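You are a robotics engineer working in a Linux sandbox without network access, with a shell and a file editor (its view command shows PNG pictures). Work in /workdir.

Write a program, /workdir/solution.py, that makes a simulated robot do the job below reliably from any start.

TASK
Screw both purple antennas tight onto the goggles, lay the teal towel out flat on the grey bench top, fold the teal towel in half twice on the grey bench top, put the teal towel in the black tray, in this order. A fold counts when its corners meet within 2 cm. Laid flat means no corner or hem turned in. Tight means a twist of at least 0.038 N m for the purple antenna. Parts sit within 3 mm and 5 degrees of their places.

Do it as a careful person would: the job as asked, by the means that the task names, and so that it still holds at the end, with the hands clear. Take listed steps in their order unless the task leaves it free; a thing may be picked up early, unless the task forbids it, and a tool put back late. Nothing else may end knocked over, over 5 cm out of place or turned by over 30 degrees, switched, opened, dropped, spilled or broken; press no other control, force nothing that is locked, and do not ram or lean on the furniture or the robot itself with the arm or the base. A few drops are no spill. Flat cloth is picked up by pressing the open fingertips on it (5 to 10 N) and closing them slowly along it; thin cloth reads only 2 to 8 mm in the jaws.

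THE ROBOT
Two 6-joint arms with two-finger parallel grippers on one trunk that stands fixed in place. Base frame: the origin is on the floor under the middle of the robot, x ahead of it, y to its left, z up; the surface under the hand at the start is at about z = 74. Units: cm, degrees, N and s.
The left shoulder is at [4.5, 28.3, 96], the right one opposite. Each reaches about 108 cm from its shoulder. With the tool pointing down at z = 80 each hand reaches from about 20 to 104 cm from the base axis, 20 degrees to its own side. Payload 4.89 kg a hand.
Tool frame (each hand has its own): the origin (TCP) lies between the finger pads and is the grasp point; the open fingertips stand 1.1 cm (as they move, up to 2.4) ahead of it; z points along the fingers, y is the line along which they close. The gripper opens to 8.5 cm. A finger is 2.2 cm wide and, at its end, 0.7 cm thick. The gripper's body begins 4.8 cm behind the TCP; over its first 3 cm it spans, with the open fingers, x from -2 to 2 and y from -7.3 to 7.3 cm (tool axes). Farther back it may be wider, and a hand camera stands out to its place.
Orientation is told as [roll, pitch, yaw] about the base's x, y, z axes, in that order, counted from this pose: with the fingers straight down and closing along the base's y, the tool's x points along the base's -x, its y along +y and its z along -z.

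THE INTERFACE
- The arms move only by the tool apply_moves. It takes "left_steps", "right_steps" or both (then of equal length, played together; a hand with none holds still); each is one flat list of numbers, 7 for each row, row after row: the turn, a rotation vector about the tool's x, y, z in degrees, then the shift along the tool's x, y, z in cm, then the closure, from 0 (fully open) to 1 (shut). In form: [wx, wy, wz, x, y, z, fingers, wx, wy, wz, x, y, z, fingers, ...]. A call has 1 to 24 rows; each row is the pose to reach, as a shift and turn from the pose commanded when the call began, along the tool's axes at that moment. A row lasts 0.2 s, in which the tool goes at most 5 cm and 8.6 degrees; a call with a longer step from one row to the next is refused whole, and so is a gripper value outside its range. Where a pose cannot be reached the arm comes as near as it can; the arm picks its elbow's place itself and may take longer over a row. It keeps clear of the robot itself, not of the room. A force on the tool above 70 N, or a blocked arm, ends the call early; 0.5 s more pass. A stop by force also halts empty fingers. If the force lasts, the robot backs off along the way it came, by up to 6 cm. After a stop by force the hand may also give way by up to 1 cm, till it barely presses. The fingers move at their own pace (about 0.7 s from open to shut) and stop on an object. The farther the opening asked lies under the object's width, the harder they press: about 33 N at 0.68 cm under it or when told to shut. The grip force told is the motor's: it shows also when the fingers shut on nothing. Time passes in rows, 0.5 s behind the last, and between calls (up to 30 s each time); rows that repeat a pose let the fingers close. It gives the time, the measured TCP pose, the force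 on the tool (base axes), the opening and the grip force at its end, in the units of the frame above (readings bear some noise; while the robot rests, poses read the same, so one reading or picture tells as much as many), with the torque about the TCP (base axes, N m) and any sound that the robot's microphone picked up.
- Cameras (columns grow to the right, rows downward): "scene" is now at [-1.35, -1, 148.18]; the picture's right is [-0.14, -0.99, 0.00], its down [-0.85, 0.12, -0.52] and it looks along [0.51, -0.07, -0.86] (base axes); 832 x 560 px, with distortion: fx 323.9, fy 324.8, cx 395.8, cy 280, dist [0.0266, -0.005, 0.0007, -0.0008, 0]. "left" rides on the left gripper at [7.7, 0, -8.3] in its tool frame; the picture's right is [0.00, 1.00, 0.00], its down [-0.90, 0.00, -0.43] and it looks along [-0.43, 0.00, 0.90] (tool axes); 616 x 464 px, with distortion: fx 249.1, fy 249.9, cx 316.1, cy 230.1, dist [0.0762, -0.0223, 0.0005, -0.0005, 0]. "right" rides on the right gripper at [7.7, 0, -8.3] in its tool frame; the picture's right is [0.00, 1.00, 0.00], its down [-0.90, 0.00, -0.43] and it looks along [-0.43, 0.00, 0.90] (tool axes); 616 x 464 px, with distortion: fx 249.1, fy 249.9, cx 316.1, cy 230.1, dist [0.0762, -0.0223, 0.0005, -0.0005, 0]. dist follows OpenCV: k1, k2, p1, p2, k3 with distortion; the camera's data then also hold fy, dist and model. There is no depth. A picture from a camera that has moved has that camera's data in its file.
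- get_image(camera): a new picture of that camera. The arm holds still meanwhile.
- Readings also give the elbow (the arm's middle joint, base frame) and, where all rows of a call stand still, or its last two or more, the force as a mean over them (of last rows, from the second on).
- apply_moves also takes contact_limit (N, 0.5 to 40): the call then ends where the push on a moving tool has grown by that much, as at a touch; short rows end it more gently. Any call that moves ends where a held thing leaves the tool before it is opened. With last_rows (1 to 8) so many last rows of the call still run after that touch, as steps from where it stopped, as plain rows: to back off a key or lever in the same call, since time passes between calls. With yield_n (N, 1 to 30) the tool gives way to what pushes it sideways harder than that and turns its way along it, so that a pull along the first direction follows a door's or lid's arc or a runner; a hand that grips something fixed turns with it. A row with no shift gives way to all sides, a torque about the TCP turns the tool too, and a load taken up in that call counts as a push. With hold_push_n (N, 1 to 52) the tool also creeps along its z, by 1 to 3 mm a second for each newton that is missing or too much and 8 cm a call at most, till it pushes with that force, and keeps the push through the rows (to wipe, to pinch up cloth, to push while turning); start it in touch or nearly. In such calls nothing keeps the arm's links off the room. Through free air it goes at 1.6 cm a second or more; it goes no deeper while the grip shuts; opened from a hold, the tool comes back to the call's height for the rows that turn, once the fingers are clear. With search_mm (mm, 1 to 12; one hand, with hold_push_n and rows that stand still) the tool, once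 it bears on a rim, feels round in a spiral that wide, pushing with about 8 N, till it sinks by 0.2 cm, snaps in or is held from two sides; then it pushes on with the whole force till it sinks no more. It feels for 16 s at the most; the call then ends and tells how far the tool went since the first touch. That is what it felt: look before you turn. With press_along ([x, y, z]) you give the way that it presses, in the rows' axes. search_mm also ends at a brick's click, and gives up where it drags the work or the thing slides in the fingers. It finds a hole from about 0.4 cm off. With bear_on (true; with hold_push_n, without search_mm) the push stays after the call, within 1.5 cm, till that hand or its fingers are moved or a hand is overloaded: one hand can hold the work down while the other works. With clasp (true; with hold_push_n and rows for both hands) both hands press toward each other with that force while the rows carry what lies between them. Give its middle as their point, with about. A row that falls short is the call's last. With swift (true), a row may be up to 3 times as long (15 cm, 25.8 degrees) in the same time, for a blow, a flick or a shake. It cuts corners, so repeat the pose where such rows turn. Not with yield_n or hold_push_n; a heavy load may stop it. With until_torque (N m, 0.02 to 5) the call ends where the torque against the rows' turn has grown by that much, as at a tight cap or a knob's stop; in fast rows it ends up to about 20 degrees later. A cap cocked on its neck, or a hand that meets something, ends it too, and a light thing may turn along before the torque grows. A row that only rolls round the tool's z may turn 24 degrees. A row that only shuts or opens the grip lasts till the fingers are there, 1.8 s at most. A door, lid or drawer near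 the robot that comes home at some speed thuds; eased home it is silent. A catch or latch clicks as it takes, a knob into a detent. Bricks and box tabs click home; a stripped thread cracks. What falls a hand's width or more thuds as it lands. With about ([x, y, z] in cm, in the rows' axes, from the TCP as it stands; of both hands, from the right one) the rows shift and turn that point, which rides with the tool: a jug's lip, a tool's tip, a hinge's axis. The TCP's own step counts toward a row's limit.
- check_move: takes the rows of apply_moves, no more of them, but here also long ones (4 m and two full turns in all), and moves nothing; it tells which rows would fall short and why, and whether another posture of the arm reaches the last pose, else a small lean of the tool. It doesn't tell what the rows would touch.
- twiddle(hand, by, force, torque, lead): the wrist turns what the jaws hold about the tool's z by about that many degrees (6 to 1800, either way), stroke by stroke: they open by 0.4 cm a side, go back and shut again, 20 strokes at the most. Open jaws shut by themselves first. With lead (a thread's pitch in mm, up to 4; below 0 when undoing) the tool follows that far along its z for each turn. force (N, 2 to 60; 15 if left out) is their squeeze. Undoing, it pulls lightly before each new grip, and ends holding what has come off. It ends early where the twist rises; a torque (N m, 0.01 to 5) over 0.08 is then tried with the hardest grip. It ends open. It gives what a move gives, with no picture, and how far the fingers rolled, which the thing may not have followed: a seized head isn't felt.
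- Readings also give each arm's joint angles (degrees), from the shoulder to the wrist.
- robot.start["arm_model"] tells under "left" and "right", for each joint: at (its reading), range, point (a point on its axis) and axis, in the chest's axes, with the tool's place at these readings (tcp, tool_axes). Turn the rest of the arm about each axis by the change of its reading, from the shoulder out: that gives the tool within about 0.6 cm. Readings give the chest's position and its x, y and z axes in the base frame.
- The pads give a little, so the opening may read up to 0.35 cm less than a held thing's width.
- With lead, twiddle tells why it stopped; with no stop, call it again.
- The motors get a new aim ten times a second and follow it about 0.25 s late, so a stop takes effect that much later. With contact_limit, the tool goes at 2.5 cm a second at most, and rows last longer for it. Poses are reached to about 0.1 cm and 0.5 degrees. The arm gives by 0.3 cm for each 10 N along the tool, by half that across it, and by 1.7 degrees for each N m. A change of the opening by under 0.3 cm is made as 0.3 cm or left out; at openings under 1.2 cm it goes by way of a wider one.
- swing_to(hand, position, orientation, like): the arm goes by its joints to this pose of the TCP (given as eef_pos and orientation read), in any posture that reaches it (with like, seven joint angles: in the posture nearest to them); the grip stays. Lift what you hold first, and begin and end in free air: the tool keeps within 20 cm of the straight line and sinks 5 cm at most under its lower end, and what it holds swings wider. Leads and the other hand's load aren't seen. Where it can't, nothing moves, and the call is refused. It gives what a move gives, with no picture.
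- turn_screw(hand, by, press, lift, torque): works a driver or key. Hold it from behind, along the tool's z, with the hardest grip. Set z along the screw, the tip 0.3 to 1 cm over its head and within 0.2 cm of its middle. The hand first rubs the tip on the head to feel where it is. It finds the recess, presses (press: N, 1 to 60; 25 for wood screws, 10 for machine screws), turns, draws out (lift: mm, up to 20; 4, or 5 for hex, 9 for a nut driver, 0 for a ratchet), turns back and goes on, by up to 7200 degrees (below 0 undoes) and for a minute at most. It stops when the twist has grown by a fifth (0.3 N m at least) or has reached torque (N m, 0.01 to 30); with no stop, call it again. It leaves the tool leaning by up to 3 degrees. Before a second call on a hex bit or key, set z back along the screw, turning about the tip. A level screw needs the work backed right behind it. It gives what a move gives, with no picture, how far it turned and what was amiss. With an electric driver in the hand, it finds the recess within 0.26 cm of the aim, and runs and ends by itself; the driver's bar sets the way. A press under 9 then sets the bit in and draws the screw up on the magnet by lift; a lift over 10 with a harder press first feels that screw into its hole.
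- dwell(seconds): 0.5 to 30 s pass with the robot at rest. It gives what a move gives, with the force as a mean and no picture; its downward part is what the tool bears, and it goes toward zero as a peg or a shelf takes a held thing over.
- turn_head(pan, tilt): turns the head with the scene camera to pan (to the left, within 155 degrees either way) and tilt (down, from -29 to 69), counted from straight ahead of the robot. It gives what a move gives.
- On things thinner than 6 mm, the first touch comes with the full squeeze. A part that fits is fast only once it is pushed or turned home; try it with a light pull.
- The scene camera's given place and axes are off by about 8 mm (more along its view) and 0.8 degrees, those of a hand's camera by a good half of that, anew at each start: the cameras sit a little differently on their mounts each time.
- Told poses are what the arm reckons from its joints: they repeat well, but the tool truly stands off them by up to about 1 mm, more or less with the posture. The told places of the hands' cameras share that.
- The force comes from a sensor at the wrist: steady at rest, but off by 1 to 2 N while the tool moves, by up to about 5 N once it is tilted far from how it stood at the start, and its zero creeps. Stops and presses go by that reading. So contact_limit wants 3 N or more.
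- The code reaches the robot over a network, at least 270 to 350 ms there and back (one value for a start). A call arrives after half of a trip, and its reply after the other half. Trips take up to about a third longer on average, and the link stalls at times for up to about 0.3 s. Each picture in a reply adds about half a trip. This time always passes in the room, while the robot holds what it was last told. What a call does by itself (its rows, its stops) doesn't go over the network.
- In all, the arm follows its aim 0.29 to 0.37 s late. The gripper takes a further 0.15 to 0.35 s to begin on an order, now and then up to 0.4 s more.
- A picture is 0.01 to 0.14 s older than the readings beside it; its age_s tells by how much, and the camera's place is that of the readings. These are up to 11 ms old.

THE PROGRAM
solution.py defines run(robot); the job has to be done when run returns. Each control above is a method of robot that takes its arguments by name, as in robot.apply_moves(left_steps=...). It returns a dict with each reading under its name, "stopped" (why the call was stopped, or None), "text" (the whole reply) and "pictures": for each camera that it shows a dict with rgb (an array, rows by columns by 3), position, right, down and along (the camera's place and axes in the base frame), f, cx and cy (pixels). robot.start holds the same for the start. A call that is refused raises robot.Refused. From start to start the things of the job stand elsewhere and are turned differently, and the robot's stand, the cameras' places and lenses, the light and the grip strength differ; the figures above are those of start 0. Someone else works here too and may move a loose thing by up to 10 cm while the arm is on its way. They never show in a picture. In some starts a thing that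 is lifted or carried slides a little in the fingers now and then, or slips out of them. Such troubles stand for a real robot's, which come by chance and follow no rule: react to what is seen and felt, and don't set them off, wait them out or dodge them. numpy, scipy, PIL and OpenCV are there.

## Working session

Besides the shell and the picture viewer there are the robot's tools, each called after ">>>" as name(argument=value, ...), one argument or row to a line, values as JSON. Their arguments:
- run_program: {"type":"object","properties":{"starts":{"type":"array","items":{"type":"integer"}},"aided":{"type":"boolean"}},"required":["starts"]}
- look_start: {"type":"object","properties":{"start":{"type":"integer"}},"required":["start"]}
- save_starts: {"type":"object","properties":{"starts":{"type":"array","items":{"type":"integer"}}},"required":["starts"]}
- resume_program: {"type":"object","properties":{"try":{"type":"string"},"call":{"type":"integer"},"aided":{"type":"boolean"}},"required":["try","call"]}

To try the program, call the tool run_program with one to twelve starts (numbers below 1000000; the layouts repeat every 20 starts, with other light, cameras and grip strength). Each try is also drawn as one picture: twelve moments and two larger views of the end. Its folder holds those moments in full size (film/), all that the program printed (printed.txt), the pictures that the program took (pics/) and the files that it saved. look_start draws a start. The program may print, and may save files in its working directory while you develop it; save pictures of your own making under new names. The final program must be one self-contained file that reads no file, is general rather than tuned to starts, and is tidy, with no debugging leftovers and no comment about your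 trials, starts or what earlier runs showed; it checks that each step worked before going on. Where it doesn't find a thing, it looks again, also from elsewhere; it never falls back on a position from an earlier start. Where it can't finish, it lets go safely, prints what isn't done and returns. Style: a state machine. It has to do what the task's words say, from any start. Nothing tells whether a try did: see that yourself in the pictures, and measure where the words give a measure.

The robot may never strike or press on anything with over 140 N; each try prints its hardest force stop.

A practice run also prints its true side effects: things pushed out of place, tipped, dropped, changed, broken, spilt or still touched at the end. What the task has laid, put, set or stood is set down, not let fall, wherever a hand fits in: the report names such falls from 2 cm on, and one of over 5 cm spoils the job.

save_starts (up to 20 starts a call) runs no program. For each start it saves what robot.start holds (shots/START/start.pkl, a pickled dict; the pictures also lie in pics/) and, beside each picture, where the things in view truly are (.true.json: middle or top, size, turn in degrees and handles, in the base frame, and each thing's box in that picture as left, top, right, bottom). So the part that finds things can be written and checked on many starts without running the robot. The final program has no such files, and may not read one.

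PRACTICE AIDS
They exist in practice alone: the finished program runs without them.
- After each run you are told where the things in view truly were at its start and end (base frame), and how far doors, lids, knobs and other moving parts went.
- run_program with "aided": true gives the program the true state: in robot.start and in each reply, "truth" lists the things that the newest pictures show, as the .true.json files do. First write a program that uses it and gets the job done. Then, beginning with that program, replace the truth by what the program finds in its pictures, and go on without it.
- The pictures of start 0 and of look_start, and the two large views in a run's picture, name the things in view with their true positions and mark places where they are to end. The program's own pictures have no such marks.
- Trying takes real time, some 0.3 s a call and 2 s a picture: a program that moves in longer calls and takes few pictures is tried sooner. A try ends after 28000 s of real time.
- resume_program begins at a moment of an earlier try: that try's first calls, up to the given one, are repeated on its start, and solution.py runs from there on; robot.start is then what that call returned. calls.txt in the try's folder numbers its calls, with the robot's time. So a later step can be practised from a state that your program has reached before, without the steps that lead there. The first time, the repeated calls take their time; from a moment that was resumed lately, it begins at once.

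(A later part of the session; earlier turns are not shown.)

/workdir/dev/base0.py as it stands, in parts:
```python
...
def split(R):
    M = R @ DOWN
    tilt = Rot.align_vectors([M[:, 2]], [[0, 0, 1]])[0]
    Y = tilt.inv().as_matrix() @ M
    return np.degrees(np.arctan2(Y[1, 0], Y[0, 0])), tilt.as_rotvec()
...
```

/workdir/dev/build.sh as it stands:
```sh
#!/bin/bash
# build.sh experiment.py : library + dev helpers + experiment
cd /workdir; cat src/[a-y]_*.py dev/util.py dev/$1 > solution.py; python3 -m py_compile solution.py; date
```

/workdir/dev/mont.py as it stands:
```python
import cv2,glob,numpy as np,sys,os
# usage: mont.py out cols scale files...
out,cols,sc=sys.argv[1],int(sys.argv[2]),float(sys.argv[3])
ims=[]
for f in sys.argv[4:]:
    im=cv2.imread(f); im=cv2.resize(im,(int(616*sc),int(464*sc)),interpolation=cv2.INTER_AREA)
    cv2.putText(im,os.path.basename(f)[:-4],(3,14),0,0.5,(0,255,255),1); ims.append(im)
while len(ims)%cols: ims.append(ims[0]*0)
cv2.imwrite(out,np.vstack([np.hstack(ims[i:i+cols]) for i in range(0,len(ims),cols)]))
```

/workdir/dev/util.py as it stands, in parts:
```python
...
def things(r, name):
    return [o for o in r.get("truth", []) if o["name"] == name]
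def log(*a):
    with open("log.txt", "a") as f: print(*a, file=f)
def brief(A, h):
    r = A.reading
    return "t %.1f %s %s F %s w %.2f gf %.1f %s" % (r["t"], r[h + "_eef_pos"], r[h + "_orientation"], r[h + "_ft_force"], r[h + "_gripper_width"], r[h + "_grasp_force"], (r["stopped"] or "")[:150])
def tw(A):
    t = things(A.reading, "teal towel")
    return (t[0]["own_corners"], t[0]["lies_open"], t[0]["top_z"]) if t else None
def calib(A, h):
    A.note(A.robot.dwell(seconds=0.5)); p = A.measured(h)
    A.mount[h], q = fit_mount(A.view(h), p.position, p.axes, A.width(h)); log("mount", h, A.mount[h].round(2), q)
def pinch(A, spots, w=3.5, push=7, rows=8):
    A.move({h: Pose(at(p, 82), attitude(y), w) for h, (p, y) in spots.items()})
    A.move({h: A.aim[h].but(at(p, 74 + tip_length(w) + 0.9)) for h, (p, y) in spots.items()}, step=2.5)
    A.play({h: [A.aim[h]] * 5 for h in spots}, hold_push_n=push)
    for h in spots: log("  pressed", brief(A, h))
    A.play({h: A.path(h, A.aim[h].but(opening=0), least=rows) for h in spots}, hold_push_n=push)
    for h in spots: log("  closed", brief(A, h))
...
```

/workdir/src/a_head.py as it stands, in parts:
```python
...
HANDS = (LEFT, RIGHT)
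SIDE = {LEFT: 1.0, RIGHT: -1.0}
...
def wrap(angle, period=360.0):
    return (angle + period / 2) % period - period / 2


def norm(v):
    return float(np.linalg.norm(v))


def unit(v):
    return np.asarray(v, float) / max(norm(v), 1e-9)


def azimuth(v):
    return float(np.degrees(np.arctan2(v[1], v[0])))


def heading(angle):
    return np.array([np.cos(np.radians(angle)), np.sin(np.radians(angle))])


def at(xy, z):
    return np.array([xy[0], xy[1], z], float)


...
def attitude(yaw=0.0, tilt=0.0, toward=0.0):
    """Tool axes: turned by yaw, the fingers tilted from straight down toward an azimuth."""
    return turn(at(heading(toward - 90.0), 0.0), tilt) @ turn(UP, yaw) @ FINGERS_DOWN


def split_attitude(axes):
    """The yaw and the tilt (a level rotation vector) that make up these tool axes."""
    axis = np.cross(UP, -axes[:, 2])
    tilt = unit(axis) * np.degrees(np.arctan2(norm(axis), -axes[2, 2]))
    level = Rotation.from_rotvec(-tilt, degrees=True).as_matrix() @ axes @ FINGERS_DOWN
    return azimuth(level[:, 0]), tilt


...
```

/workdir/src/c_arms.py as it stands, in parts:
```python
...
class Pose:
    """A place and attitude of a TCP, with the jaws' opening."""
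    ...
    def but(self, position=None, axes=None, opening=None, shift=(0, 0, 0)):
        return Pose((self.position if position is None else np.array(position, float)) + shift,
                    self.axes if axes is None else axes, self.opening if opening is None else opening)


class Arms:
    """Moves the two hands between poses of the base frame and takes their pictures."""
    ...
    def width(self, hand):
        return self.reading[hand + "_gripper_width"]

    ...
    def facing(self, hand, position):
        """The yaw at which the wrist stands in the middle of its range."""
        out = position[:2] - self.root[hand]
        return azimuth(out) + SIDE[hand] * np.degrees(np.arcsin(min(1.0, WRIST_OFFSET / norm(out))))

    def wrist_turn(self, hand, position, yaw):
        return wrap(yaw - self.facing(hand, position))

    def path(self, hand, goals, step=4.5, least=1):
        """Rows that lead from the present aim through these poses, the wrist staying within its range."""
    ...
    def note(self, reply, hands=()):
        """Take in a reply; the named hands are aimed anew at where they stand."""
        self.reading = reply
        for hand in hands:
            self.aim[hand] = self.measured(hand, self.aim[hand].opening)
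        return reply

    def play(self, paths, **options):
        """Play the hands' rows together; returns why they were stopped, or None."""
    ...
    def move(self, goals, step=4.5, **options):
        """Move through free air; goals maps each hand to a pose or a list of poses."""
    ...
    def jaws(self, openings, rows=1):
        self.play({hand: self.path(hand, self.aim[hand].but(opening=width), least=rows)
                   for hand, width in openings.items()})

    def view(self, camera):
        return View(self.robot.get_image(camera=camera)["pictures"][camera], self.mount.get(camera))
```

View /workdir/v/a.png

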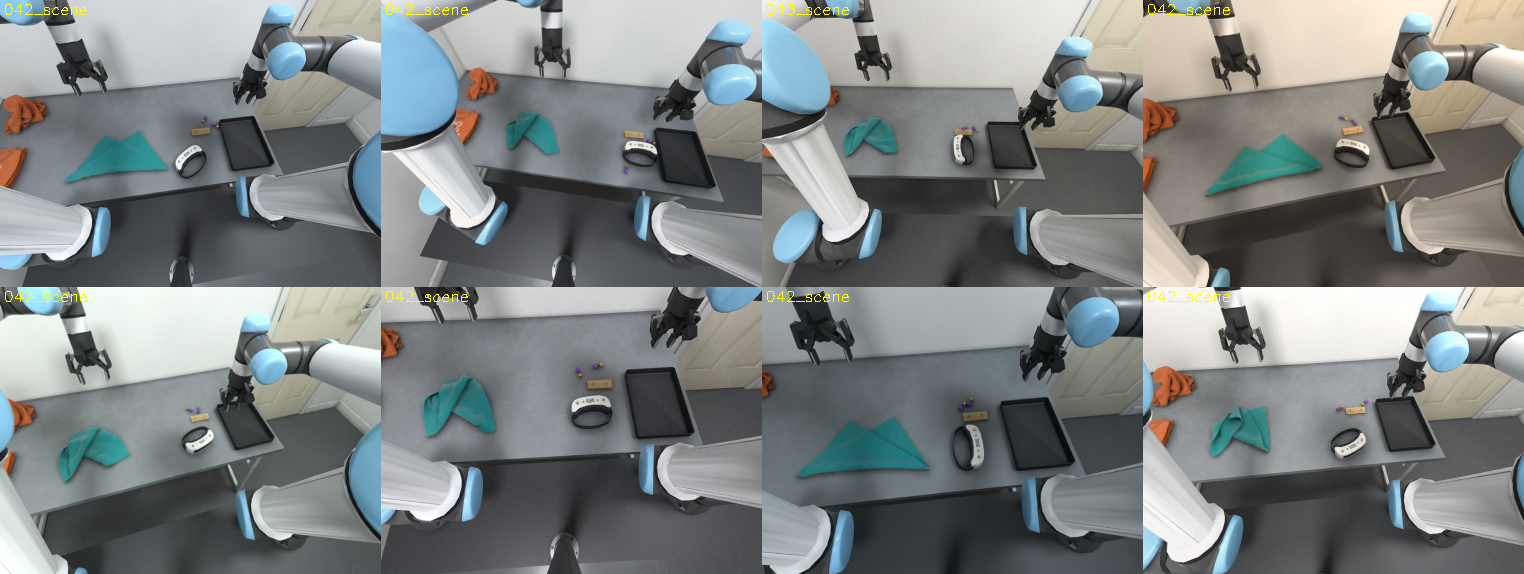

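View /workdir/start0/pics/000_scene.png

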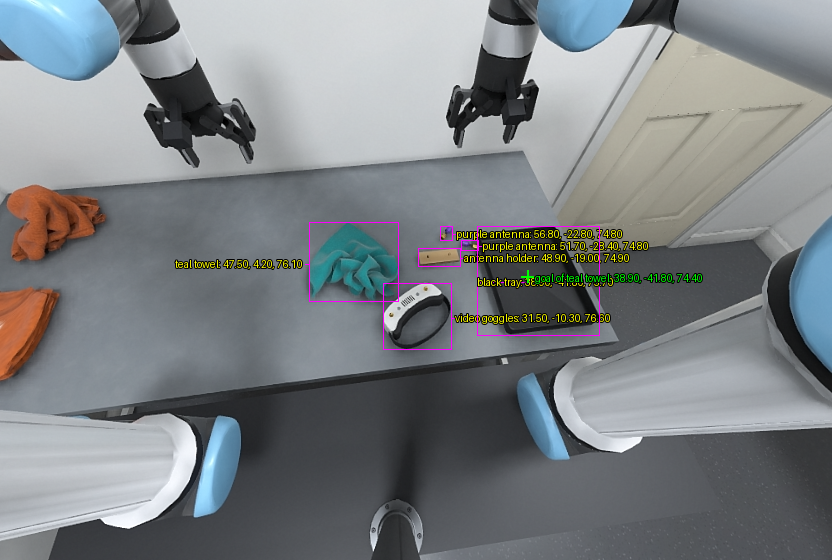

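```bash
cd /workdir && cat >> dev/util.py <<'EOF'
def TC(A):
    return np.array(tw(A)[0], float)
def parity(A, h, p, yaw, p2=None, by=0.0):
    """yaw or yaw+180, whichever keeps the wrist nearest the middle now and after turning by `by`"""
    def cost(y):
        w = A.wrist_turn(h, at(p, 0), y)
        w2 = w + by - (0 if p2 is None else wrap(A.facing(h, at(p2, 0)) - A.facing(h, at(p, 0))))
        return max(abs(w), abs(w2))
    return min((yaw, wrap(yaw + 180)), key=cost)
def yaw_of(A, h):
    return split_attitude(A.aim[h].axes)[0]
def go(A, goals, step=4.5):
    st = A.play({h: A.path(h, g, step) for h, g in goals.items()})
    if st: log("STOP", st[:120])
    return st
def together(A, ways, step):
    """ways: hand -> list of poses; the hands pass the way points at the same time"""
    paths = {h: [] for h in ways}; saved = dict(A.aim)
    for k in range(len(next(iter(ways.values())))):
        n = max(len(A.path(h, ways[h][k], step)) for h in ways)
        for h in ways:
            paths[h] += A.path(h, ways[h][k], step, least=n); A.aim[h] = ways[h][k]
    A.aim = saved
    st = A.play(paths)
    if st: log("STOP", st[:120])
    return st
EOF
cat > dev/e8.py <<'EOF'
def run(robot):
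    A = Arms(robot); L, R = HANDS
    s0 = robot.start
    t = things(s0, "teal towel")[0]; b = things(s0, "grey bench top")[0]["top"]; gg = things(s0, "video goggles")[0]["centre"]
    var = int(abs(gg[0] * 10 + gg[1] * 10)) % 12
    S, W, PHI = [(0.6, 5, 0), (1.5, 6, 0), (0.6, 5, 0), (1.0, 5, 90)][var % 4]
    log("variant", var, S, W, PHI, b)
    calib(A, L); calib(A, R)
    xn = max(b[0] - 34.2 + 4, 36); yr = b[1] - 17
    A.move({R: Pose([45, -30, 100], attitude(), 8.5)})
    c = np.array(t["centre"]); C = np.array(t["own_corners"])
    k = np.argmax(np.linalg.norm(C[:, :2] - c[:2], axis=1))
    d = unit((c - C[k])[:2]); p = C[k][:2] + 1.5 * d
    pinch(A, {L: (p, parity(A, L, p, azimuth(d), [xn + 15, yr + 40], wrap(-90 - azimuth(d))))}, 6)
    a = A.aim[L]; fin = attitude(yaw_of(A, L) + wrap(-90 - azimuth(d))); x0 = xn + 14
    go(A, {L: [a.but(at(p + [0, 4], 100)), a.but([x0, yr, 131], fin), a.but([x0, yr + 8, 124], fin), a.but([x0, yr + 40, 102], fin)]}); log(brief(A, L), tw(A))
    if A.width(L) < 0.15: print("first pinch missed"); return
    q = TC(A)[(k + 2) % 4][:2]
    A.move({R: Pose(at(q - [0, 1], 90), attitude(90), 6)}); v = A.view(R)
    pinch(A, {R: (q + [0, S], 90 - PHI)}, W)
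    ym = yr + 26
    together(A, {h: [A.aim[h].but([x0, ym + SIDE[h] * 21, 104]), A.aim[h].but([xn + 32, ym + SIDE[h] * 24, 101])] for h in HANDS}, 4)
    log(brief(A, L)); log(brief(A, R), tw(A))
    if min(A.width(h) for h in HANDS) < 0.15: print("tail pinch missed"); return
    together(A, {h: [A.aim[h].but([x, ym + SIDE[h] * s, z]) for x, z, s in ((xn + 28, 95, 24.3), (xn + 8, 80, 24.6), (xn + 2, 77.0, 24.8))] for h in HANDS}, 3)
    log(brief(A, L)); log(brief(A, R), tw(A))
    A.jaws({h: 4 for h in HANDS}); A.move({h: A.aim[h].but(shift=[0, 0, 10]) for h in HANDS})
    def survey(tag):
        A.move({L: Pose([xn + 5, ym + 2, 112], attitude(0, 10, 0), 8.5), R: Pose([45, -30, 100], attitude(), 8.5)}); A.view(L); log(tag, tw(A))
    survey("TWIN")
    C = TC(A)[:, :2]; a_ = C[k]; c_ = C[(k + 2) % 4]; pr = max((C[(k + 1) % 4], C[(k + 3) % 4]), key=lambda e: norm(e - a_)); pl = min((C[(k + 1) % 4], C[(k + 3) % 4]), key=lambda e: norm(e - a_))
    ia = unit(unit(pl - a_) + unit(c_ - a_)); ip = unit(unit(a_ - pr) + unit(c_ - pr)); by = wrap(-90 - azimuth(pr - a_))
    ym = yr + 23
    pinch(A, {L: (a_ + (S + 0.5) * ia, parity(A, L, a_, azimuth(ia) - PHI, [xn + 30, ym + 22], by)), R: (pr + S * ip, parity(A, R, pr, azimuth(ip) - PHI, [xn + 30, ym - 22], by))}, W)
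    half = 21.0
    fin = {h: attitude(yaw_of(A, h) + by) for h in HANDS}
    together(A, {h: [A.aim[h].but(shift=[-2, -SIDE[h] * 2, 12]), A.aim[h].but([xn + 8, ym + SIDE[h] * 19, 112], fin[h]), A.aim[h].but([xn - 3, ym + SIDE[h] * half, 110], fin[h])] for h in HANDS}, 4)
    A.note(robot.dwell(seconds=1)); A.view("scene"); log(brief(A, L)); log(brief(A, R), tw(A))
    if min(A.width(h) for h in HANDS) < 0.15: print("edge pinch missed"); return
    together(A, {h: [A.aim[h].but([x, ym + SIDE[h] * half, z]) for x, z in ((xn + 2, 104), (xn + 25, 81), (xn + 31, 77.0))] for h in HANDS}, 3)
    log(brief(A, L)); log(brief(A, R), tw(A))
    A.jaws({h: 4 for h in HANDS}); A.move({h: A.aim[h].but(shift=[0, 0, 10]) for h in HANDS})
    survey("FLAT")
    C = TC(A)[:, :2]; o = np.argsort(C[:, 0]); near = sorted(C[o[:2]], key=lambda e: -e[1]); far = sorted(C[o[2:]], key=lambda e: -e[1])
    spots, dest = {}, {}
    for i, h in enumerate(HANDS):
        u = unit(near[i] - far[i]); v = unit(far[1 - i] - far[i]); iw = unit(u + v)
        spots[h] = (far[i] + S * iw, parity(A, h, far[i], azimuth(iw) - PHI)); dest[h] = near[i] + max(S, 0.8) * unit(v - u)
    pinch(A, spots, W)
    ways = {}
    for i, h in enumerate(HANDS):
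        p, q = spots[h][0], dest[h]; a = A.aim[h]; inn = 0.4 * unit(far[1 - i] - far[i])
        ways[h] = [a.but(at(p + (q - p) * f + inn * (0 < f < 1), 76.4 + z)) for f, z in ((0.05, 2.5), (0.42, 12), (0.6, 12), (0.8, 8.5), (0.95, 3.5), (1, 1.0))]
    together(A, ways, 2.5); log(brief(A, L)); log(brief(A, R), tw(A)); A.view(L); A.view(R)
    A.jaws({h: 4 for h in HANDS}); A.move({h: A.aim[h].but(shift=[0, 0, 10]) for h in HANDS}); A.view(L); A.view(R)
    survey("FOLD1")
    C = TC(A)[:, :2]; o = np.argsort(-C[:, 1]); log("GAP1 %.1f %.1f" % (norm(C[o[0]] - C[o[1]]), norm(C[o[2]] - C[o[3]])))
    el, er = C[o[:2]].mean(axis=0), C[o[2:]].mean(axis=0); u = unit(er - el); n_ = heading(azimuth(u) + 90)
    s2, w2, phi2 = [(0.5, 5, 90), (-0.3, 4, 90), (0.7, 7, 0)][var % 3]; log("variant2", s2, w2, phi2)
    p = el + 7.2 * n_ + s2 * u; q = er + 7.2 * n_ - 1.0 * u
    pinch(A, {L: (p, parity(A, L, p, azimuth(u) - phi2))}, w2); A.view(L); a = A.aim[L]
    go(A, {L: [a.but(at(p + (q - p) * f, 76.4 + z)) for f, z in ((0.05, 3.5), (0.44, 19))]}, 2.5); A.view("scene")
    go(A, {L: [a.but(at(p + (q - p) * f, 76.4 + z)) for f, z in ((0.6, 19), (0.8, 13), (0.95, 5.5), (1, 2.0))]}, 2.5); log(brief(A, L), tw(A)); A.view(L); A.view("scene")
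    A.jaws({L: 4}); A.move({L: A.aim[L].but(shift=[0, 0, 10])})
    A.move({L: Pose([xn + 5, yr + 12, 95], attitude(0, 10, 0), 8.5)}); A.view(L); log("FOLD2", tw(A)); print("done", var)
EOF
dev/build.sh e8.py; python3 - <<'EOF'
import pickle
for s in range(20):
    d=pickle.load(open(f'/workdir/shots/{s}/start.pkl','rb'))
    import json
    T=json.load(open(f'/workdir/shots/{s}/pics/000_scene.true.json'))['things']
    g=[t for t in T if t['name']=='video goggles']; b=[t for t in T if t['name']=='grey bench top']
    if g: print(s, int(abs(g[0]['centre'][0]*10+g[0]['centre'][1]*10))%12, b[0]['top'], g[0]['centre'])
EOF
```

```text
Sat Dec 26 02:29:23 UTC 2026
0 8 [54.9, 26.0, 74.0] [31.5, -10.3, 76.6]
1 5 [59.9, 11.0, 74.0] [41.7, -35.2, 76.6]
2 4 [69.9, 31.0, 74.0] [49.7, -9.7, 76.6]
3 5 [64.9, 16.0, 74.0] [45.1, -24.2, 76.6]
4 4 [69.9, 16.0, 74.0] [49.9, -23.1, 76.6]
5 4 [54.9, 26.0, 74.0] [35.6, -13.6, 76.6]
6 3 [54.9, 26.0, 74.0] [35.1, -13.2, 76.6]
7 11 [64.9, 21.0, 74.0] [40.3, -16.4, 76.6]
8 7 [64.9, 26.0, 74.0] [43.9, -14.4, 76.6]
9 9 [64.9, 26.0, 74.0] [41.3, -12.8, 76.6]
10 5 [69.9, 21.0, 74.0] [47.6, -18.3, 76.6]
11 11 [69.9, 11.0, 74.0] [46.4, -28.5, 76.6]
12 10 [54.9, 31.0, 74.0] [30.9, -9.5, 76.6]
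13 11 [64.9, 21.0, 74.0] [43.9, -18.8, 76.6]
14 1 [74.9, 11.0, 74.0] [49.6, -26.7, 76.6]
15 10 [54.9, 21.0, 74.0] [31.9, -14.1, 76.6]
16 1 [59.9, 11.0, 74.0] [39.0, -25.7, 76.6]
17 2 [59.9, 21.0, 74.0] [35.4, -25.6, 76.6]
18 4 [69.9, 11.0, 74.0] [53.7, -29.3, 76.6]
19 10 [74.9, 31.0, 74.0] [55.5, -4.1, 76.6]
```

>>> run_program(
  starts=[0,1,2,4,6,7,8,9,12,14,17,19],
  aided=true,
)

```text
start 0: the program ran to its end; ended at 146 s after 64 calls; force stops 0; side effects: none; picture: runs/009_start0/film.png
truly, at the start (base frame, cm): video goggles middle [31.5, -10.3, 76.6], turned 123.0 degrees; purple antenna middle [56.8, -22.8, 74.8], turned 45.0 degrees; purple antenna middle [51.7, -28.4, 74.8], turned 152.0 degrees; teal towel middle [47.5, 4.2, 76.1], its own corners [[45.8, 6.1, 74.3], [38.9, -5.5, 74.7], [64.9, 5.4, 74.3], [40.1, 15.3, 75.2]], 32% lying open; grey bench top top [54.9, 26.0, 74.0], turned -90.0 degrees; black tray top [38.9, -41.8, 74.4], turned -90.0 degrees; antenna holder middle [48.9, -19.0, 74.9], turned -90.0 degrees; black tray middle [38.9, -41.8, 75.7], turned -90.0 degrees
truly, at the end (base frame, cm): video goggles middle [31.5, -10.3, 76.6], turned 123.0 degrees; purple antenna middle [56.8, -22.8, 74.8], turned 45.0 degrees; purple antenna middle [51.7, -28.4, 74.8], turned 152.0 degrees; teal towel middle [45.5, 19.8, 75.9], its own corners [[40.2, 11.3, 74.3], [39.8, 11.6, 77.0], [51.8, 17.0, 79.7], [56.3, 18.0, 74.3]], 22% lying open; grey bench top top [54.9, 26.0, 74.0], turned -90.0 degrees; black tray top [38.9, -41.8, 74.4], turned -90.0 degrees; antenna holder middle [48.9, -19.0, 74.9], turned -90.0 degrees; black tray middle [38.9, -41.8, 75.7], turned -90.0 degrees
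done 8

start 1: the program ran to its end; ended at 156 s after 65 calls; force stops 0; side effects: none; picture: runs/009_start1/film.png
truly, at the start (base frame, cm): video goggles middle [41.7, -35.2, 76.6], turned 88.0 degrees; purple antenna middle [50.4, -43.4, 74.8], turned 168.0 degrees; purple antenna middle [33.3, -27.5, 74.8], turned -95.0 degrees; teal towel middle [51.1, -10.5, 76.5], its own corners [[49.5, -8.0, 74.3], [43.7, -19.6, 74.9], [57.8, -6.9, 74.3], [43.0, 0.7, 74.3]], 24% lying open; grey bench top top [59.9, 11.0, 74.0], turned -90.0 degrees; black tray top [43.9, -56.8, 74.4], turned -90.0 degrees; antenna holder middle [53.9, -34.0, 74.9], turned -90.0 degrees; black tray middle [43.9, -56.8, 75.7], turned -90.0 degrees
truly, at the end (base frame, cm): video goggles middle [41.7, -35.2, 76.6], turned 88.0 degrees; purple antenna middle [50.4, -43.4, 74.8], turned 168.0 degrees; purple antenna middle [33.3, -27.5, 74.8], turned -95.0 degrees; teal towel middle [43.9, 4.3, 75.2], its own corners [[32.9, -0.8, 74.4], [39.9, -2.7, 74.3], [38.6, -7.9, 74.9], [34.2, -8.0, 74.3]], 32% lying open; grey bench top top [59.9, 11.0, 74.0], turned -90.0 degrees; black tray top [43.9, -56.8, 74.4], turned -90.0 degrees; antenna holder middle [53.9, -34.0, 74.9], turned -90.0 degrees; black tray middle [43.9, -56.8, 75.7], turned -90.0 degrees
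done 5

start 2: the program ran to its end; ended at 160 s after 75 calls; force stops 0; side effects: none; picture: runs/009_start2/film.png
truly, at the start (base frame, cm): video goggles middle [49.7, -9.7, 76.6], turned -178.0 degrees; purple antenna middle [64.6, -17.9, 74.8], turned 125.0 degrees; purple antenna middle [64.9, -11.2, 75.5], turned -130.0 degrees; teal towel middle [53.7, 11.9, 76.6], its own corners [[51.4, 15.5, 74.3], [46.9, 2.2, 74.9], [61.7, 16.2, 74.9], [45.5, 23.1, 74.3]], 24% lying open; grey bench top top [69.9, 31.0, 74.0], turned -90.0 degrees; black tray top [53.9, -36.8, 74.4], turned -90.0 degrees; black tray middle [53.9, -36.8, 75.7], turned -90.0 degrees; antenna holder middle [62.3, -10.2, 74.9], turned -90.0 degrees
truly, at the end (base frame, cm): video goggles middle [49.7, -9.7, 76.6], turned -178.0 degrees; purple antenna middle [64.6, -17.9, 74.8], turned 125.0 degrees; purple antenna middle [64.9, -11.2, 75.5], turned -130.0 degrees; teal towel middle [48.6, 41.0, 74.8], its own corners [[65.0, 32.3, 74.3], [41.4, 15.5, 74.4], [56.2, 53.7, 74.3], [40.0, 66.0, 74.9]], 54% lying open; grey bench top top [69.9, 31.0, 74.0], turned -90.0 degrees; black tray top [53.9, -36.8, 74.4], turned -90.0 degrees; black tray middle [53.9, -36.8, 75.7], turned -90.0 degrees; antenna holder middle [62.3, -10.2, 74.9], turned -90.0 degrees
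done 4

start 4: the program ran to its end; ended at 74 s after 31 calls; force stops 0; side effects: none; picture: runs/009_start4/film.png
truly, at the start (base frame, cm): video goggles middle [49.9, -23.1, 76.6], turned -72.0 degrees; purple antenna middle [71.1, -24.3, 74.8], turned -41.0 degrees; purple antenna middle [69.8, -29.9, 74.8], turned -108.0 degrees; teal towel middle [56.0, -4.2, 76.3], its own corners [[54.9, -2.5, 74.3], [50.1, -14.2, 74.3], [65.8, 0.5, 74.3], [46.8, 5.4, 74.3]], 26% lying open; grey bench top top [69.9, 16.0, 74.0], turned -90.0 degrees; black tray top [53.9, -51.8, 74.4], turned -90.0 degrees; black tray middle [53.9, -51.8, 75.7], turned -90.0 degrees; antenna holder middle [63.9, -29.0, 74.9], turned -90.0 degrees
truly, at the end (base frame, cm): video goggles middle [49.9, -23.1, 76.6], turned -72.0 degrees; purple antenna middle [71.1, -24.3, 74.8], turned -41.0 degrees; purple antenna middle [69.8, -29.9, 74.8], turned -108.0 degrees; teal towel middle [48.9, 26.3, 74.7], its own corners [[64.7, 17.2, 74.9], [41.8, 0.1, 75.9], [63.0, 37.0, 74.3], [40.6, 51.9, 75.0]], 58% lying open; grey bench top top [69.9, 16.0, 74.0], turned -90.0 degrees; black tray top [53.9, -51.8, 74.4], turned -90.0 degrees
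edge pinch missed

start 6: the program ran to its end; ended at 164 s after 67 calls; force stops 0; side effects: none; picture: runs/009_start6/film.png
truly, at the start (base frame, cm): video goggles middle [35.1, -13.2, 76.6], turned -1.0 degrees; purple antenna middle [56.4, -17.9, 74.8], turned -121.0 degrees; purple antenna middle [54.5, -13.9, 74.8], turned -132.0 degrees; teal towel middle [47.1, 2.4, 76.3], its own corners [[46.2, 4.3, 74.3], [39.3, -5.7, 74.6], [57.4, -4.8, 77.1], [40.4, 15.1, 74.3]], 24% lying open; grey bench top top [54.9, 26.0, 74.0], turned -90.0 degrees; black tray top [38.9, -41.8, 74.4], turned -90.0 degrees; antenna holder middle [48.9, -19.0, 74.9], turned -90.0 degrees; black tray middle [38.9, -41.8, 75.7], turned -90.0 degrees
truly, at the end (base frame, cm): video goggles middle [35.1, -13.2, 76.6], turned -1.0 degrees; purple antenna middle [56.4, -17.9, 74.8], turned -121.0 degrees; purple antenna middle [54.5, -13.9, 74.8], turned -132.0 degrees; teal towel middle [45.4, 22.8, 75.4], its own corners [[39.3, 12.5, 74.4], [40.5, 12.6, 74.3], [38.4, 23.8, 76.6], [37.9, 9.6, 74.8]], 29% lying open; grey bench top top [54.9, 26.0, 74.0], turned -90.0 degrees; black tray top [38.9, -41.8, 74.4], turned -90.0 degrees; antenna holder middle [48.9, -19.0, 74.9], turned -90.0 degrees; black tray middle [38.9, -41.8, 75.7], turned -90.0 degrees
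done 3

start 7: the program ran to its end; ended at 162 s after 65 calls; force stops 0; side effects: none; picture: runs/009_start7/film.png
truly, at the start (base frame, cm): video goggles middle [40.3, -16.4, 76.6], turned -66.0 degrees; purple antenna middle [61.2, -15.4, 74.8], turned -148.0 degrees; purple antenna middle [63.6, -30.1, 74.8], turned 36.0 degrees; teal towel middle [56.4, -2.0, 76.4], its own corners [[54.9, 0.9, 74.3], [48.9, -10.9, 75.0], [63.9, -0.2, 74.3], [48.6, 9.6, 74.3]], 24% lying open; grey bench top top [64.9, 21.0, 74.0], turned -90.0 degrees; black tray top [48.9, -46.8, 74.4], turned -90.0 degrees; antenna holder middle [58.9, -24.0, 74.9], turned -90.0 degrees; black tray middle [48.9, -46.8, 75.7], turned -90.0 degrees
truly, at the end (base frame, cm): video goggles middle [40.3, -16.4, 76.6], turned -66.0 degrees; purple antenna middle [61.2, -15.4, 74.8], turned -148.0 degrees; purple antenna middle [63.6, -30.1, 74.8], turned 36.0 degrees; teal towel middle [44.0, 14.1, 75.7], its own corners [[35.1, 8.6, 74.3], [38.5, 8.2, 74.3], [41.1, 11.2, 77.4], [37.8, 11.4, 76.6]], 25% lying open; grey bench top top [64.9, 21.0, 74.0], turned -90.0 degrees; black tray top [48.9, -46.8, 74.4], turned -90.0 degrees; antenna holder middle [58.9, -24.0, 74.9], turned -90.0 degrees; black tray middle [48.9, -46.8, 75.7], turned -90.0 degrees
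done 11

start 8: the program ran to its end; ended at 84 s after 31 calls; force stops 0; side effects: pit towel is still touched; picture: runs/009_start8/film.png
truly, at the start (base frame, cm): video goggles middle [43.9, -14.4, 76.6], turned 91.0 degrees; purple antenna middle [68.0, -19.1, 74.8], turned -11.0 degrees; purple antenna middle [59.5, -23.6, 75.4], turned 4.0 degrees; teal towel middle [51.7, 3.7, 76.6], its own corners [[50.4, 6.2, 74.3], [44.9, -5.7, 74.4], [57.4, -6.0, 78.8], [44.0, 16.4, 74.3]], 24% lying open; grey bench top top [64.9, 26.0, 74.0], turned -90.0 degrees; black tray top [48.9, -41.8, 74.4], turned -90.0 degrees; black tray middle [48.9, -41.8, 75.7], turned -90.0 degrees; antenna holder middle [60.7, -17.4, 74.9], turned -88.0 degrees
truly, at the end (base frame, cm): video goggles middle [43.9, -14.4, 76.6], turned 91.0 degrees; purple antenna middle [68.0, -19.1, 74.8], turned -11.0 degrees; purple antenna middle [59.5, -23.6, 75.4], turned 4.0 degrees; teal towel middle [40.9, 51.7, 85.4], its own corners [[56.0, 59.5, 74.3], [39.5, 35.1, 74.3], [48.2, 56.6, 85.5], [39.9, 51.5, 111.0]], 27% lying open; grey bench top top [64.9, 26.0, 74.0], turned -90.0 degrees; black tray top [48.9, -41.8, 74.4], turned -90.0 degrees
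edge pinch missed

start 9: the program ran to its end; ended at 81 s after 32 calls; force stops 0; side effects: none; picture: runs/009_start9/film.png
truly, at the start (base frame, cm): video goggles middle [41.3, -12.8, 76.6], turned 125.0 degrees; purple antenna middle [65.5, -11.7, 74.8], turned -101.0 degrees; purple antenna middle [65.2, -23.1, 74.8], turned -47.0 degrees; teal towel middle [59.8, 7.8, 76.5], its own corners [[59.6, 10.8, 74.3], [50.8, 0.2, 74.6], [67.2, 10.9, 75.0], [56.1, 22.1, 74.3]], 24% lying open; grey bench top top [64.9, 26.0, 74.0], turned -90.0 degrees; black tray top [48.9, -41.8, 74.4], turned -90.0 degrees; antenna holder middle [58.9, -19.0, 74.9], turned -90.0 degrees; black tray middle [48.9, -41.8, 75.7], turned -90.0 degrees
truly, at the end (base frame, cm): video goggles middle [41.3, -12.8, 76.6], turned 125.0 degrees; purple antenna middle [65.5, -11.7, 74.8], turned -101.0 degrees; purple antenna middle [65.2, -23.1, 74.8], turned -47.0 degrees; teal towel middle [44.2, 35.3, 74.9], its own corners [[60.0, 27.2, 74.3], [36.6, 9.9, 74.3], [57.2, 44.5, 74.8], [35.5, 60.0, 76.1]], 52% lying open; grey bench top top [64.9, 26.0, 74.0], turned -90.0 degrees; black tray top [48.9, -41.8, 74.4], turned -90.0 degrees
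edge pinch missed

start 12: the program ran to its end; ended at 161 s after 66 calls; force stops 0; side effects: none; picture: runs/009_start12/film.png
truly, at the start (base frame, cm): video goggles middle [30.9, -9.5, 76.6], turned 79.0 degrees; purple antenna middle [51.4, -3.9, 74.8], turned 28.0 degrees; purple antenna middle [52.3, -22.7, 74.8], turned -109.0 degrees; teal towel middle [51.4, 15.7, 76.4], its own corners [[50.3, 19.3, 74.3], [42.4, 7.8, 74.6], [59.1, 18.6, 75.6], [47.8, 30.5, 74.3]], 26% lying open; grey bench top top [54.9, 31.0, 74.0], turned -90.0 degrees; black tray top [38.9, -36.8, 74.4], turned -90.0 degrees; antenna holder middle [48.9, -14.0, 74.9], turned -90.0 degrees; black tray middle [38.9, -36.8, 75.7], turned -90.0 degrees
truly, at the end (base frame, cm): video goggles middle [30.9, -9.5, 76.6], turned 79.0 degrees; purple antenna middle [51.4, -3.9, 74.8], turned 28.0 degrees; purple antenna middle [52.3, -22.7, 74.8], turned -109.0 degrees; teal towel middle [42.5, 30.0, 75.3], its own corners [[32.2, 20.5, 74.6], [38.3, 17.8, 74.5], [34.7, 33.1, 75.9], [38.0, 19.4, 75.6]], 29% lying open; grey bench top top [54.9, 31.0, 74.0], turned -90.0 degrees; black tray top [38.9, -36.8, 74.4], turned -90.0 degrees; black tray middle [38.9, -36.8, 75.7], turned -90.0 degrees; antenna holder middle [48.9, -14.0, 74.9], turned -90.0 degrees
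done 10

start 14: the program ran to its end; ended at 39 s after 19 calls; force stops 0; side effects: pit towel is still touched; picture: runs/009_start14/film.png
truly, at the start (base frame, cm): video goggles middle [49.6, -26.7, 76.6], turned 130.0 degrees; purple antenna middle [78.3, -28.1, 74.8], turned -80.0 degrees; purple antenna middle [61.1, -37.1, 74.8], turned 40.0 degrees; teal towel middle [68.0, -9.2, 76.5], its own corners [[66.9, -6.7, 74.3], [59.9, -17.9, 74.6], [77.8, -15.8, 74.9], [61.5, 3.0, 74.3]], 26% lying open; grey bench top top [74.9, 11.0, 74.0], turned -90.0 degrees; black tray top [58.9, -56.8, 74.4], turned -90.0 degrees; antenna holder middle [68.9, -34.0, 74.9], turned -90.0 degrees; black tray middle [58.9, -56.8, 75.7], turned -90.0 degrees
truly, at the end (base frame, cm): video goggles middle [49.6, -26.7, 76.6], turned 130.0 degrees; purple antenna middle [78.3, -28.1, 74.8], turned -80.0 degrees; purple antenna middle [61.1, -37.1, 74.8], turned 40.0 degrees; teal towel middle [62.3, -1.5, 107.8], its own corners [[66.4, -3.5, 91.2], [66.6, -1.4, 83.0], [51.8, 3.0, 108.9], [58.6, 2.8, 127.5]], 14% lying open; grey bench top top [74.9, 11.0, 74.0], turned -90.0 degrees; antenna holder middle [68.9, -34.0, 74.9], turned -90.0 degrees
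tail pinch missed

start 17: the program ran to its end; ended at 153 s after 63 calls; force stops 0; side effects: none; picture: runs/009_start17/film.png
truly, at the start (base frame, cm): video goggles middle [35.4, -25.6, 76.6], turned 1.0 degrees; purple antenna middle [46.6, -14.6, 74.8], turned 60.0 degrees; purple antenna middle [57.6, -21.0, 74.8], turned 7.0 degrees; teal towel middle [53.0, -1.1, 76.6], its own corners [[52.4, 1.2, 74.3], [44.0, -9.0, 74.7], [60.8, -0.2, 75.3], [49.3, 14.2, 74.3]], 25% lying open; grey bench top top [59.9, 21.0, 74.0], turned -90.0 degrees; black tray top [43.9, -46.8, 74.4], turned -90.0 degrees; antenna holder middle [53.9, -24.0, 74.9], turned -90.0 degrees; black tray middle [43.9, -46.8, 75.7], turned -90.0 degrees
truly, at the end (base frame, cm): video goggles middle [35.4, -25.6, 76.6], turned 1.0 degrees; purple antenna middle [46.6, -14.6, 74.8], turned 60.0 degrees; purple antenna middle [57.6, -21.0, 74.8], turned 7.0 degrees; teal towel middle [49.6, 16.8, 75.3], its own corners [[35.2, 5.9, 74.3], [37.9, 6.7, 74.4], [50.1, 15.4, 74.3], [62.1, 17.8, 80.8]], 34% lying open; grey bench top top [59.9, 21.0, 74.0], turned -90.0 degrees; black tray top [43.9, -46.8, 74.4], turned -90.0 degrees; antenna holder middle [53.9, -24.0, 74.9], turned -90.0 degrees; black tray middle [43.9, -46.8, 75.7], turned -90.0 degrees
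done 2

start 19: the program ran to its end; ended at 82 s after 36 calls; force stops 0; side effects: none; picture: runs/009_start19/film.png
truly, at the start (base frame, cm): video goggles middle [55.5, -4.1, 76.6], turned 6.0 degrees; purple antenna middle [47.3, -15.0, 74.8], turned -129.0 degrees; purple antenna middle [76.9, -23.5, 74.8], turned -114.0 degrees; teal towel middle [61.7, 16.2, 76.4], its own corners [[60.7, 19.0, 74.3], [54.9, 6.8, 74.7], [67.4, 7.8, 78.3], [57.8, 31.1, 74.3]], 23% lying open; grey bench top top [74.9, 31.0, 74.0], turned -90.0 degrees; black tray top [58.9, -36.8, 74.4], turned -90.0 degrees; antenna holder middle [68.9, -14.0, 74.9], turned -90.0 degrees; black tray middle [58.9, -36.8, 75.7], turned -90.0 degrees
truly, at the end (base frame, cm): video goggles middle [55.5, -4.1, 76.6], turned 6.0 degrees; purple antenna middle [76.9, -23.5, 74.8], turned -114.0 degrees; teal towel middle [48.4, 39.1, 74.6], its own corners [[67.0, 32.0, 74.3], [43.9, 13.6, 74.8], [60.4, 45.2, 74.5], [40.9, 65.1, 75.8]], 61% lying open; grey bench top top [74.9, 31.0, 74.0], turned -90.0 degrees; black tray top [58.9, -36.8, 74.4], turned -90.0 degrees; folded orange t-shirt middle [59.3, 93.2, 77.1], turned -89.0 degrees; folded orange t-shirt middle [60.2, 93.7, 75.0], turned -91.0 degrees; antenna holder middle [68.9, -14.0, 74.9], turned -90.0 degrees
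edge pinch missed
```

```bash
cd /workdir; for s in 0 1 2 4 6 7 8 9 12 17 19; do echo "== $s"; grep -h "variant\|STOP\|TWIN\|FLAT\|FOLD\|GAP" runs/009_start$s/log.txt | cut -c1-170; done; ls runs/009_start0/pics/*.png | xargs -n1 basename | tr '\n' ' '
```

```text
== 0
variant 8 0.6 5 0 [54.9, 26.0, 74.0]
TWIN ([[36.7, 9.6, 74.3], [60.6, 25.3, 74.3], [36.2, 61.3, 75.2], [59.5, 43.6, 74.3]], 0.59, 76.6)
FLAT ([[41.7, 10.8, 74.3], [67.2, 11.0, 74.3], [68.6, 52.7, 76.4], [45.1, 54.0, 74.3]], 0.87, 76.4)
FOLD1 ([[42.2, 11.1, 74.3], [42.7, 11.4, 76.0], [46.3, 53.3, 79.3], [44.5, 54.0, 74.3]], 0.41, 79.3)
GAP1 1.9 0.6
variant2 0.7 7 0
FOLD2 ([[40.2, 11.3, 74.3], [39.8, 11.6, 77.0], [51.8, 17.0, 79.7], [56.3, 18.0, 74.3]], 0.22, 79.7)
== 1
variant 5 1.5 6 0 [59.9, 11.0, 74.0]
TWIN ([[60.2, 10.8, 74.6], [36.5, -5.5, 74.4], [57.1, 30.2, 75.0], [37.1, 45.6, 74.3]], 0.56, 76.5)
FLAT ([[67.9, -3.9, 75.6], [39.7, -3.2, 75.0], [42.3, 40.4, 74.3], [71.1, 37.5, 74.3]], 0.95, 76.4)
FOLD1 ([[33.1, -0.8, 74.3], [40.0, -2.6, 74.4], [43.3, 40.4, 74.3], [38.0, 40.5, 74.6]], 0.54, 76.1)
GAP1 5.3 7.1
variant2 0.7 7 0
FOLD2 ([[32.9, -0.8, 74.4], [39.9, -2.7, 74.3], [38.6, -7.9, 74.9], [34.2, -8.0, 74.3]], 0.32, 77.5)
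== 2
variant 4 0.6 5 0 [69.9, 31.0, 74.0]
TWIN ([[64.5, 31.4, 74.3], [41.2, 15.3, 75.1], [56.1, 53.8, 74.3], [41.4, 66.3, 76.7]], 0.54, 76.9)
FLAT ([[65.0, 31.6, 74.3], [41.4, 15.5, 74.4], [56.1, 53.7, 74.3], [40.0, 66.0, 75.0]], 0.54, 76.5)
FOLD1 ([[65.0, 32.3, 74.3], [41.4, 15.5, 74.4], [56.2, 53.7, 74.3], [40.0, 66.0, 74.9]], 0.54, 76.5)
GAP1 20.3 29.0
variant2 -0.3 4 90
FOLD2 ([[65.0, 32.3, 74.3], [41.4, 15.5, 74.4], [56.2, 53.7, 74.3], [40.0, 66.0, 74.9]], 0.54, 76.5)
== 4
variant 4 0.6 5 0 [69.9, 16.0, 74.0]
TWIN ([[64.7, 17.0, 74.8], [41.8, 0.1, 75.9], [63.0, 37.0, 74.3], [40.6, 51.9, 75.0]], 0.58, 77.3)
== 6
variant 3 1.0 5 90 [54.9, 26.0, 74.0]
TWIN ([[61.2, 26.6, 74.3], [37.5, 9.2, 74.3], [57.1, 44.0, 74.8], [36.1, 60.0, 74.5]], 0.59, 76.9)
FLAT ([[67.6, 11.1, 74.3], [39.3, 11.2, 74.3], [39.9, 54.6, 74.3], [68.6, 53.7, 76.0]], 1.0, 76.0)
FOLD1 ([[38.9, 11.6, 75.3], [40.2, 11.6, 74.3], [39.4, 53.6, 74.3], [34.8, 53.4, 74.3]], 0.52, 76.3)
GAP1 4.6 1.3
variant2 0.5 5 90
FOLD2 ([[39.3, 12.5, 74.4], [40.5, 12.6, 74.3], [38.4, 23.8, 76.6], [37.9, 9.6, 74.8]], 0.29, 79.2)
== 7
variant 11 1.0 5 90 [64.9, 21.0, 74.0]
TWIN ([[57.9, 18.9, 74.3], [36.3, 4.9, 74.4], [44.8, 32.2, 74.3], [37.8, 56.1, 74.3]], 0.49, 78.1)
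STOP stopped in row 17 (right hand): the held thing left the tool; the commanded pose is now the measured one
FLAT ([[66.1, 7.6, 74.3], [36.9, 8.1, 75.1], [39.9, 51.5, 74.3], [68.7, 49.3, 75.2]], 1.0, 75.4)
FOLD1 ([[35.0, 9.2, 74.3], [38.3, 8.6, 74.3], [40.0, 50.9, 74.3], [36.3, 50.7, 75.0]], 0.54, 75.8)
GAP1 3.7 3.4
variant2 0.7 7 0
FOLD2 ([[35.1, 8.6, 74.3], [38.5, 8.2, 74.3], [41.1, 11.2, 77.4], [37.8, 11.4, 76.6]], 0.25, 81.9)
== 8
variant 7 1.0 5 90 [64.9, 26.0, 74.0]
TWIN ([[60.3, 25.9, 74.3], [36.0, 10.4, 74.3], [57.6, 45.1, 74.8], [35.7, 60.5, 76.0]], 0.58, 76.6)
STOP stopped in row 13 (right hand): the held thing left the tool; the commanded pose is now the measured one
== 9
variant 9 1.5 6 0 [64.9, 26.0, 74.0]
TWIN ([[59.7, 26.7, 74.3], [36.3, 10.1, 74.3], [57.0, 44.5, 74.9], [35.5, 60.0, 76.0]], 0.52, 77.8)
== 12
variant 10 0.6 5 0 [54.9, 31.0, 74.0]
TWIN ([[60.0, 31.1, 74.3], [36.9, 14.5, 74.3], [57.9, 51.0, 74.3], [37.9, 64.9, 75.4]], 0.58, 76.8)
FLAT ([[67.2, 16.8, 74.3], [37.8, 17.0, 74.9], [39.9, 60.7, 74.3], [67.8, 58.2, 74.3]], 0.99, 76.0)
FOLD1 ([[32.3, 20.0, 74.6], [38.4, 17.6, 74.4], [40.2, 60.3, 74.3], [35.5, 61.1, 74.4]], 0.55, 76.1)
GAP1 4.8 6.6
variant2 -0.3 4 90
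FOLD2 ([[32.2, 20.5, 74.6], [38.3, 17.8, 74.5], [34.7, 33.1, 75.9], [38.0, 19.4, 75.6]], 0.29, 78.1)
== 17
variant 2 0.6 5 0 [59.9, 21.0, 74.0]
TWIN ([[61.7, 20.8, 74.3], [37.9, 5.0, 75.5], [60.3, 40.6, 74.4], [38.8, 56.6, 75.1]], 0.58, 77.1)
FLAT ([[66.8, 6.2, 74.3], [38.0, 6.1, 75.1], [61.0, 22.5, 74.3], [66.6, 48.4, 75.4]], 0.54, 77.7)
FOLD1 ([[35.1, 6.1, 74.3], [37.9, 6.7, 74.4], [48.7, 17.0, 74.3], [60.5, 19.9, 80.7]], 0.33, 80.8)
GAP1 12.2 2.9
variant2 0.7 7 0
FOLD2 ([[35.2, 5.9, 74.3], [37.9, 6.7, 74.4], [50.1, 15.4, 74.3], [62.1, 17.8, 80.8]], 0.34, 80.9)
== 19
variant 10 0.6 5 0 [74.9, 31.0, 74.0]
TWIN ([[67.0, 32.0, 74.3], [43.9, 13.6, 74.8], [60.4, 45.2, 74.5], [40.8, 65.0, 75.9]], 0.61, 76.7)
000_left.png 000_right.png 000_scene.png 003_left.png 005_right.png 018_right.png 032_left.png 043_scene.png 049_left.png 057_left.png 058_right.png 062_left.png 063_right.png 066_left.png 072_left.png 075_scene.png 077_left.png 078_scene.png 082_left.png 
```

```bash
cd /workdir && cat > dev/nth.py <<'EOF'
import glob,sys
# nth.py run starts(comma) idx(comma) : paths of the n-th pictures (after the start pictures)
run=sys.argv[1]
for s in sys.argv[2].split(','):
    fs=sorted(f for f in glob.glob(f'/workdir/runs/{run}_start{s}/pics/*.png') if not f.split('/')[-1].startswith('000'))
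    for i in sys.argv[3].split(','):
        i=int(i)
        print(fs[i] if -len(fs)<=i<len(fs) else '/workdir/v/black.png')
EOF
python3 -c "
import cv2,numpy as np; cv2.imwrite('/workdir/v/black.png',np.zeros((464,616,3),np.uint8))"
sed -i 's/os.path.basename(f)\[:-4\]/(f.split("_start")[-1].split("\/")[0]+":" if "_start" in f else "")+os.path.basename(f)[:-4]/' dev/mont.py
python3 dev/mont.py v/a.png 5 0.62 $(python3 dev/nth.py 009 0,1,6,7,12 3,4,5,10,15)
```

```text
(no output)
```

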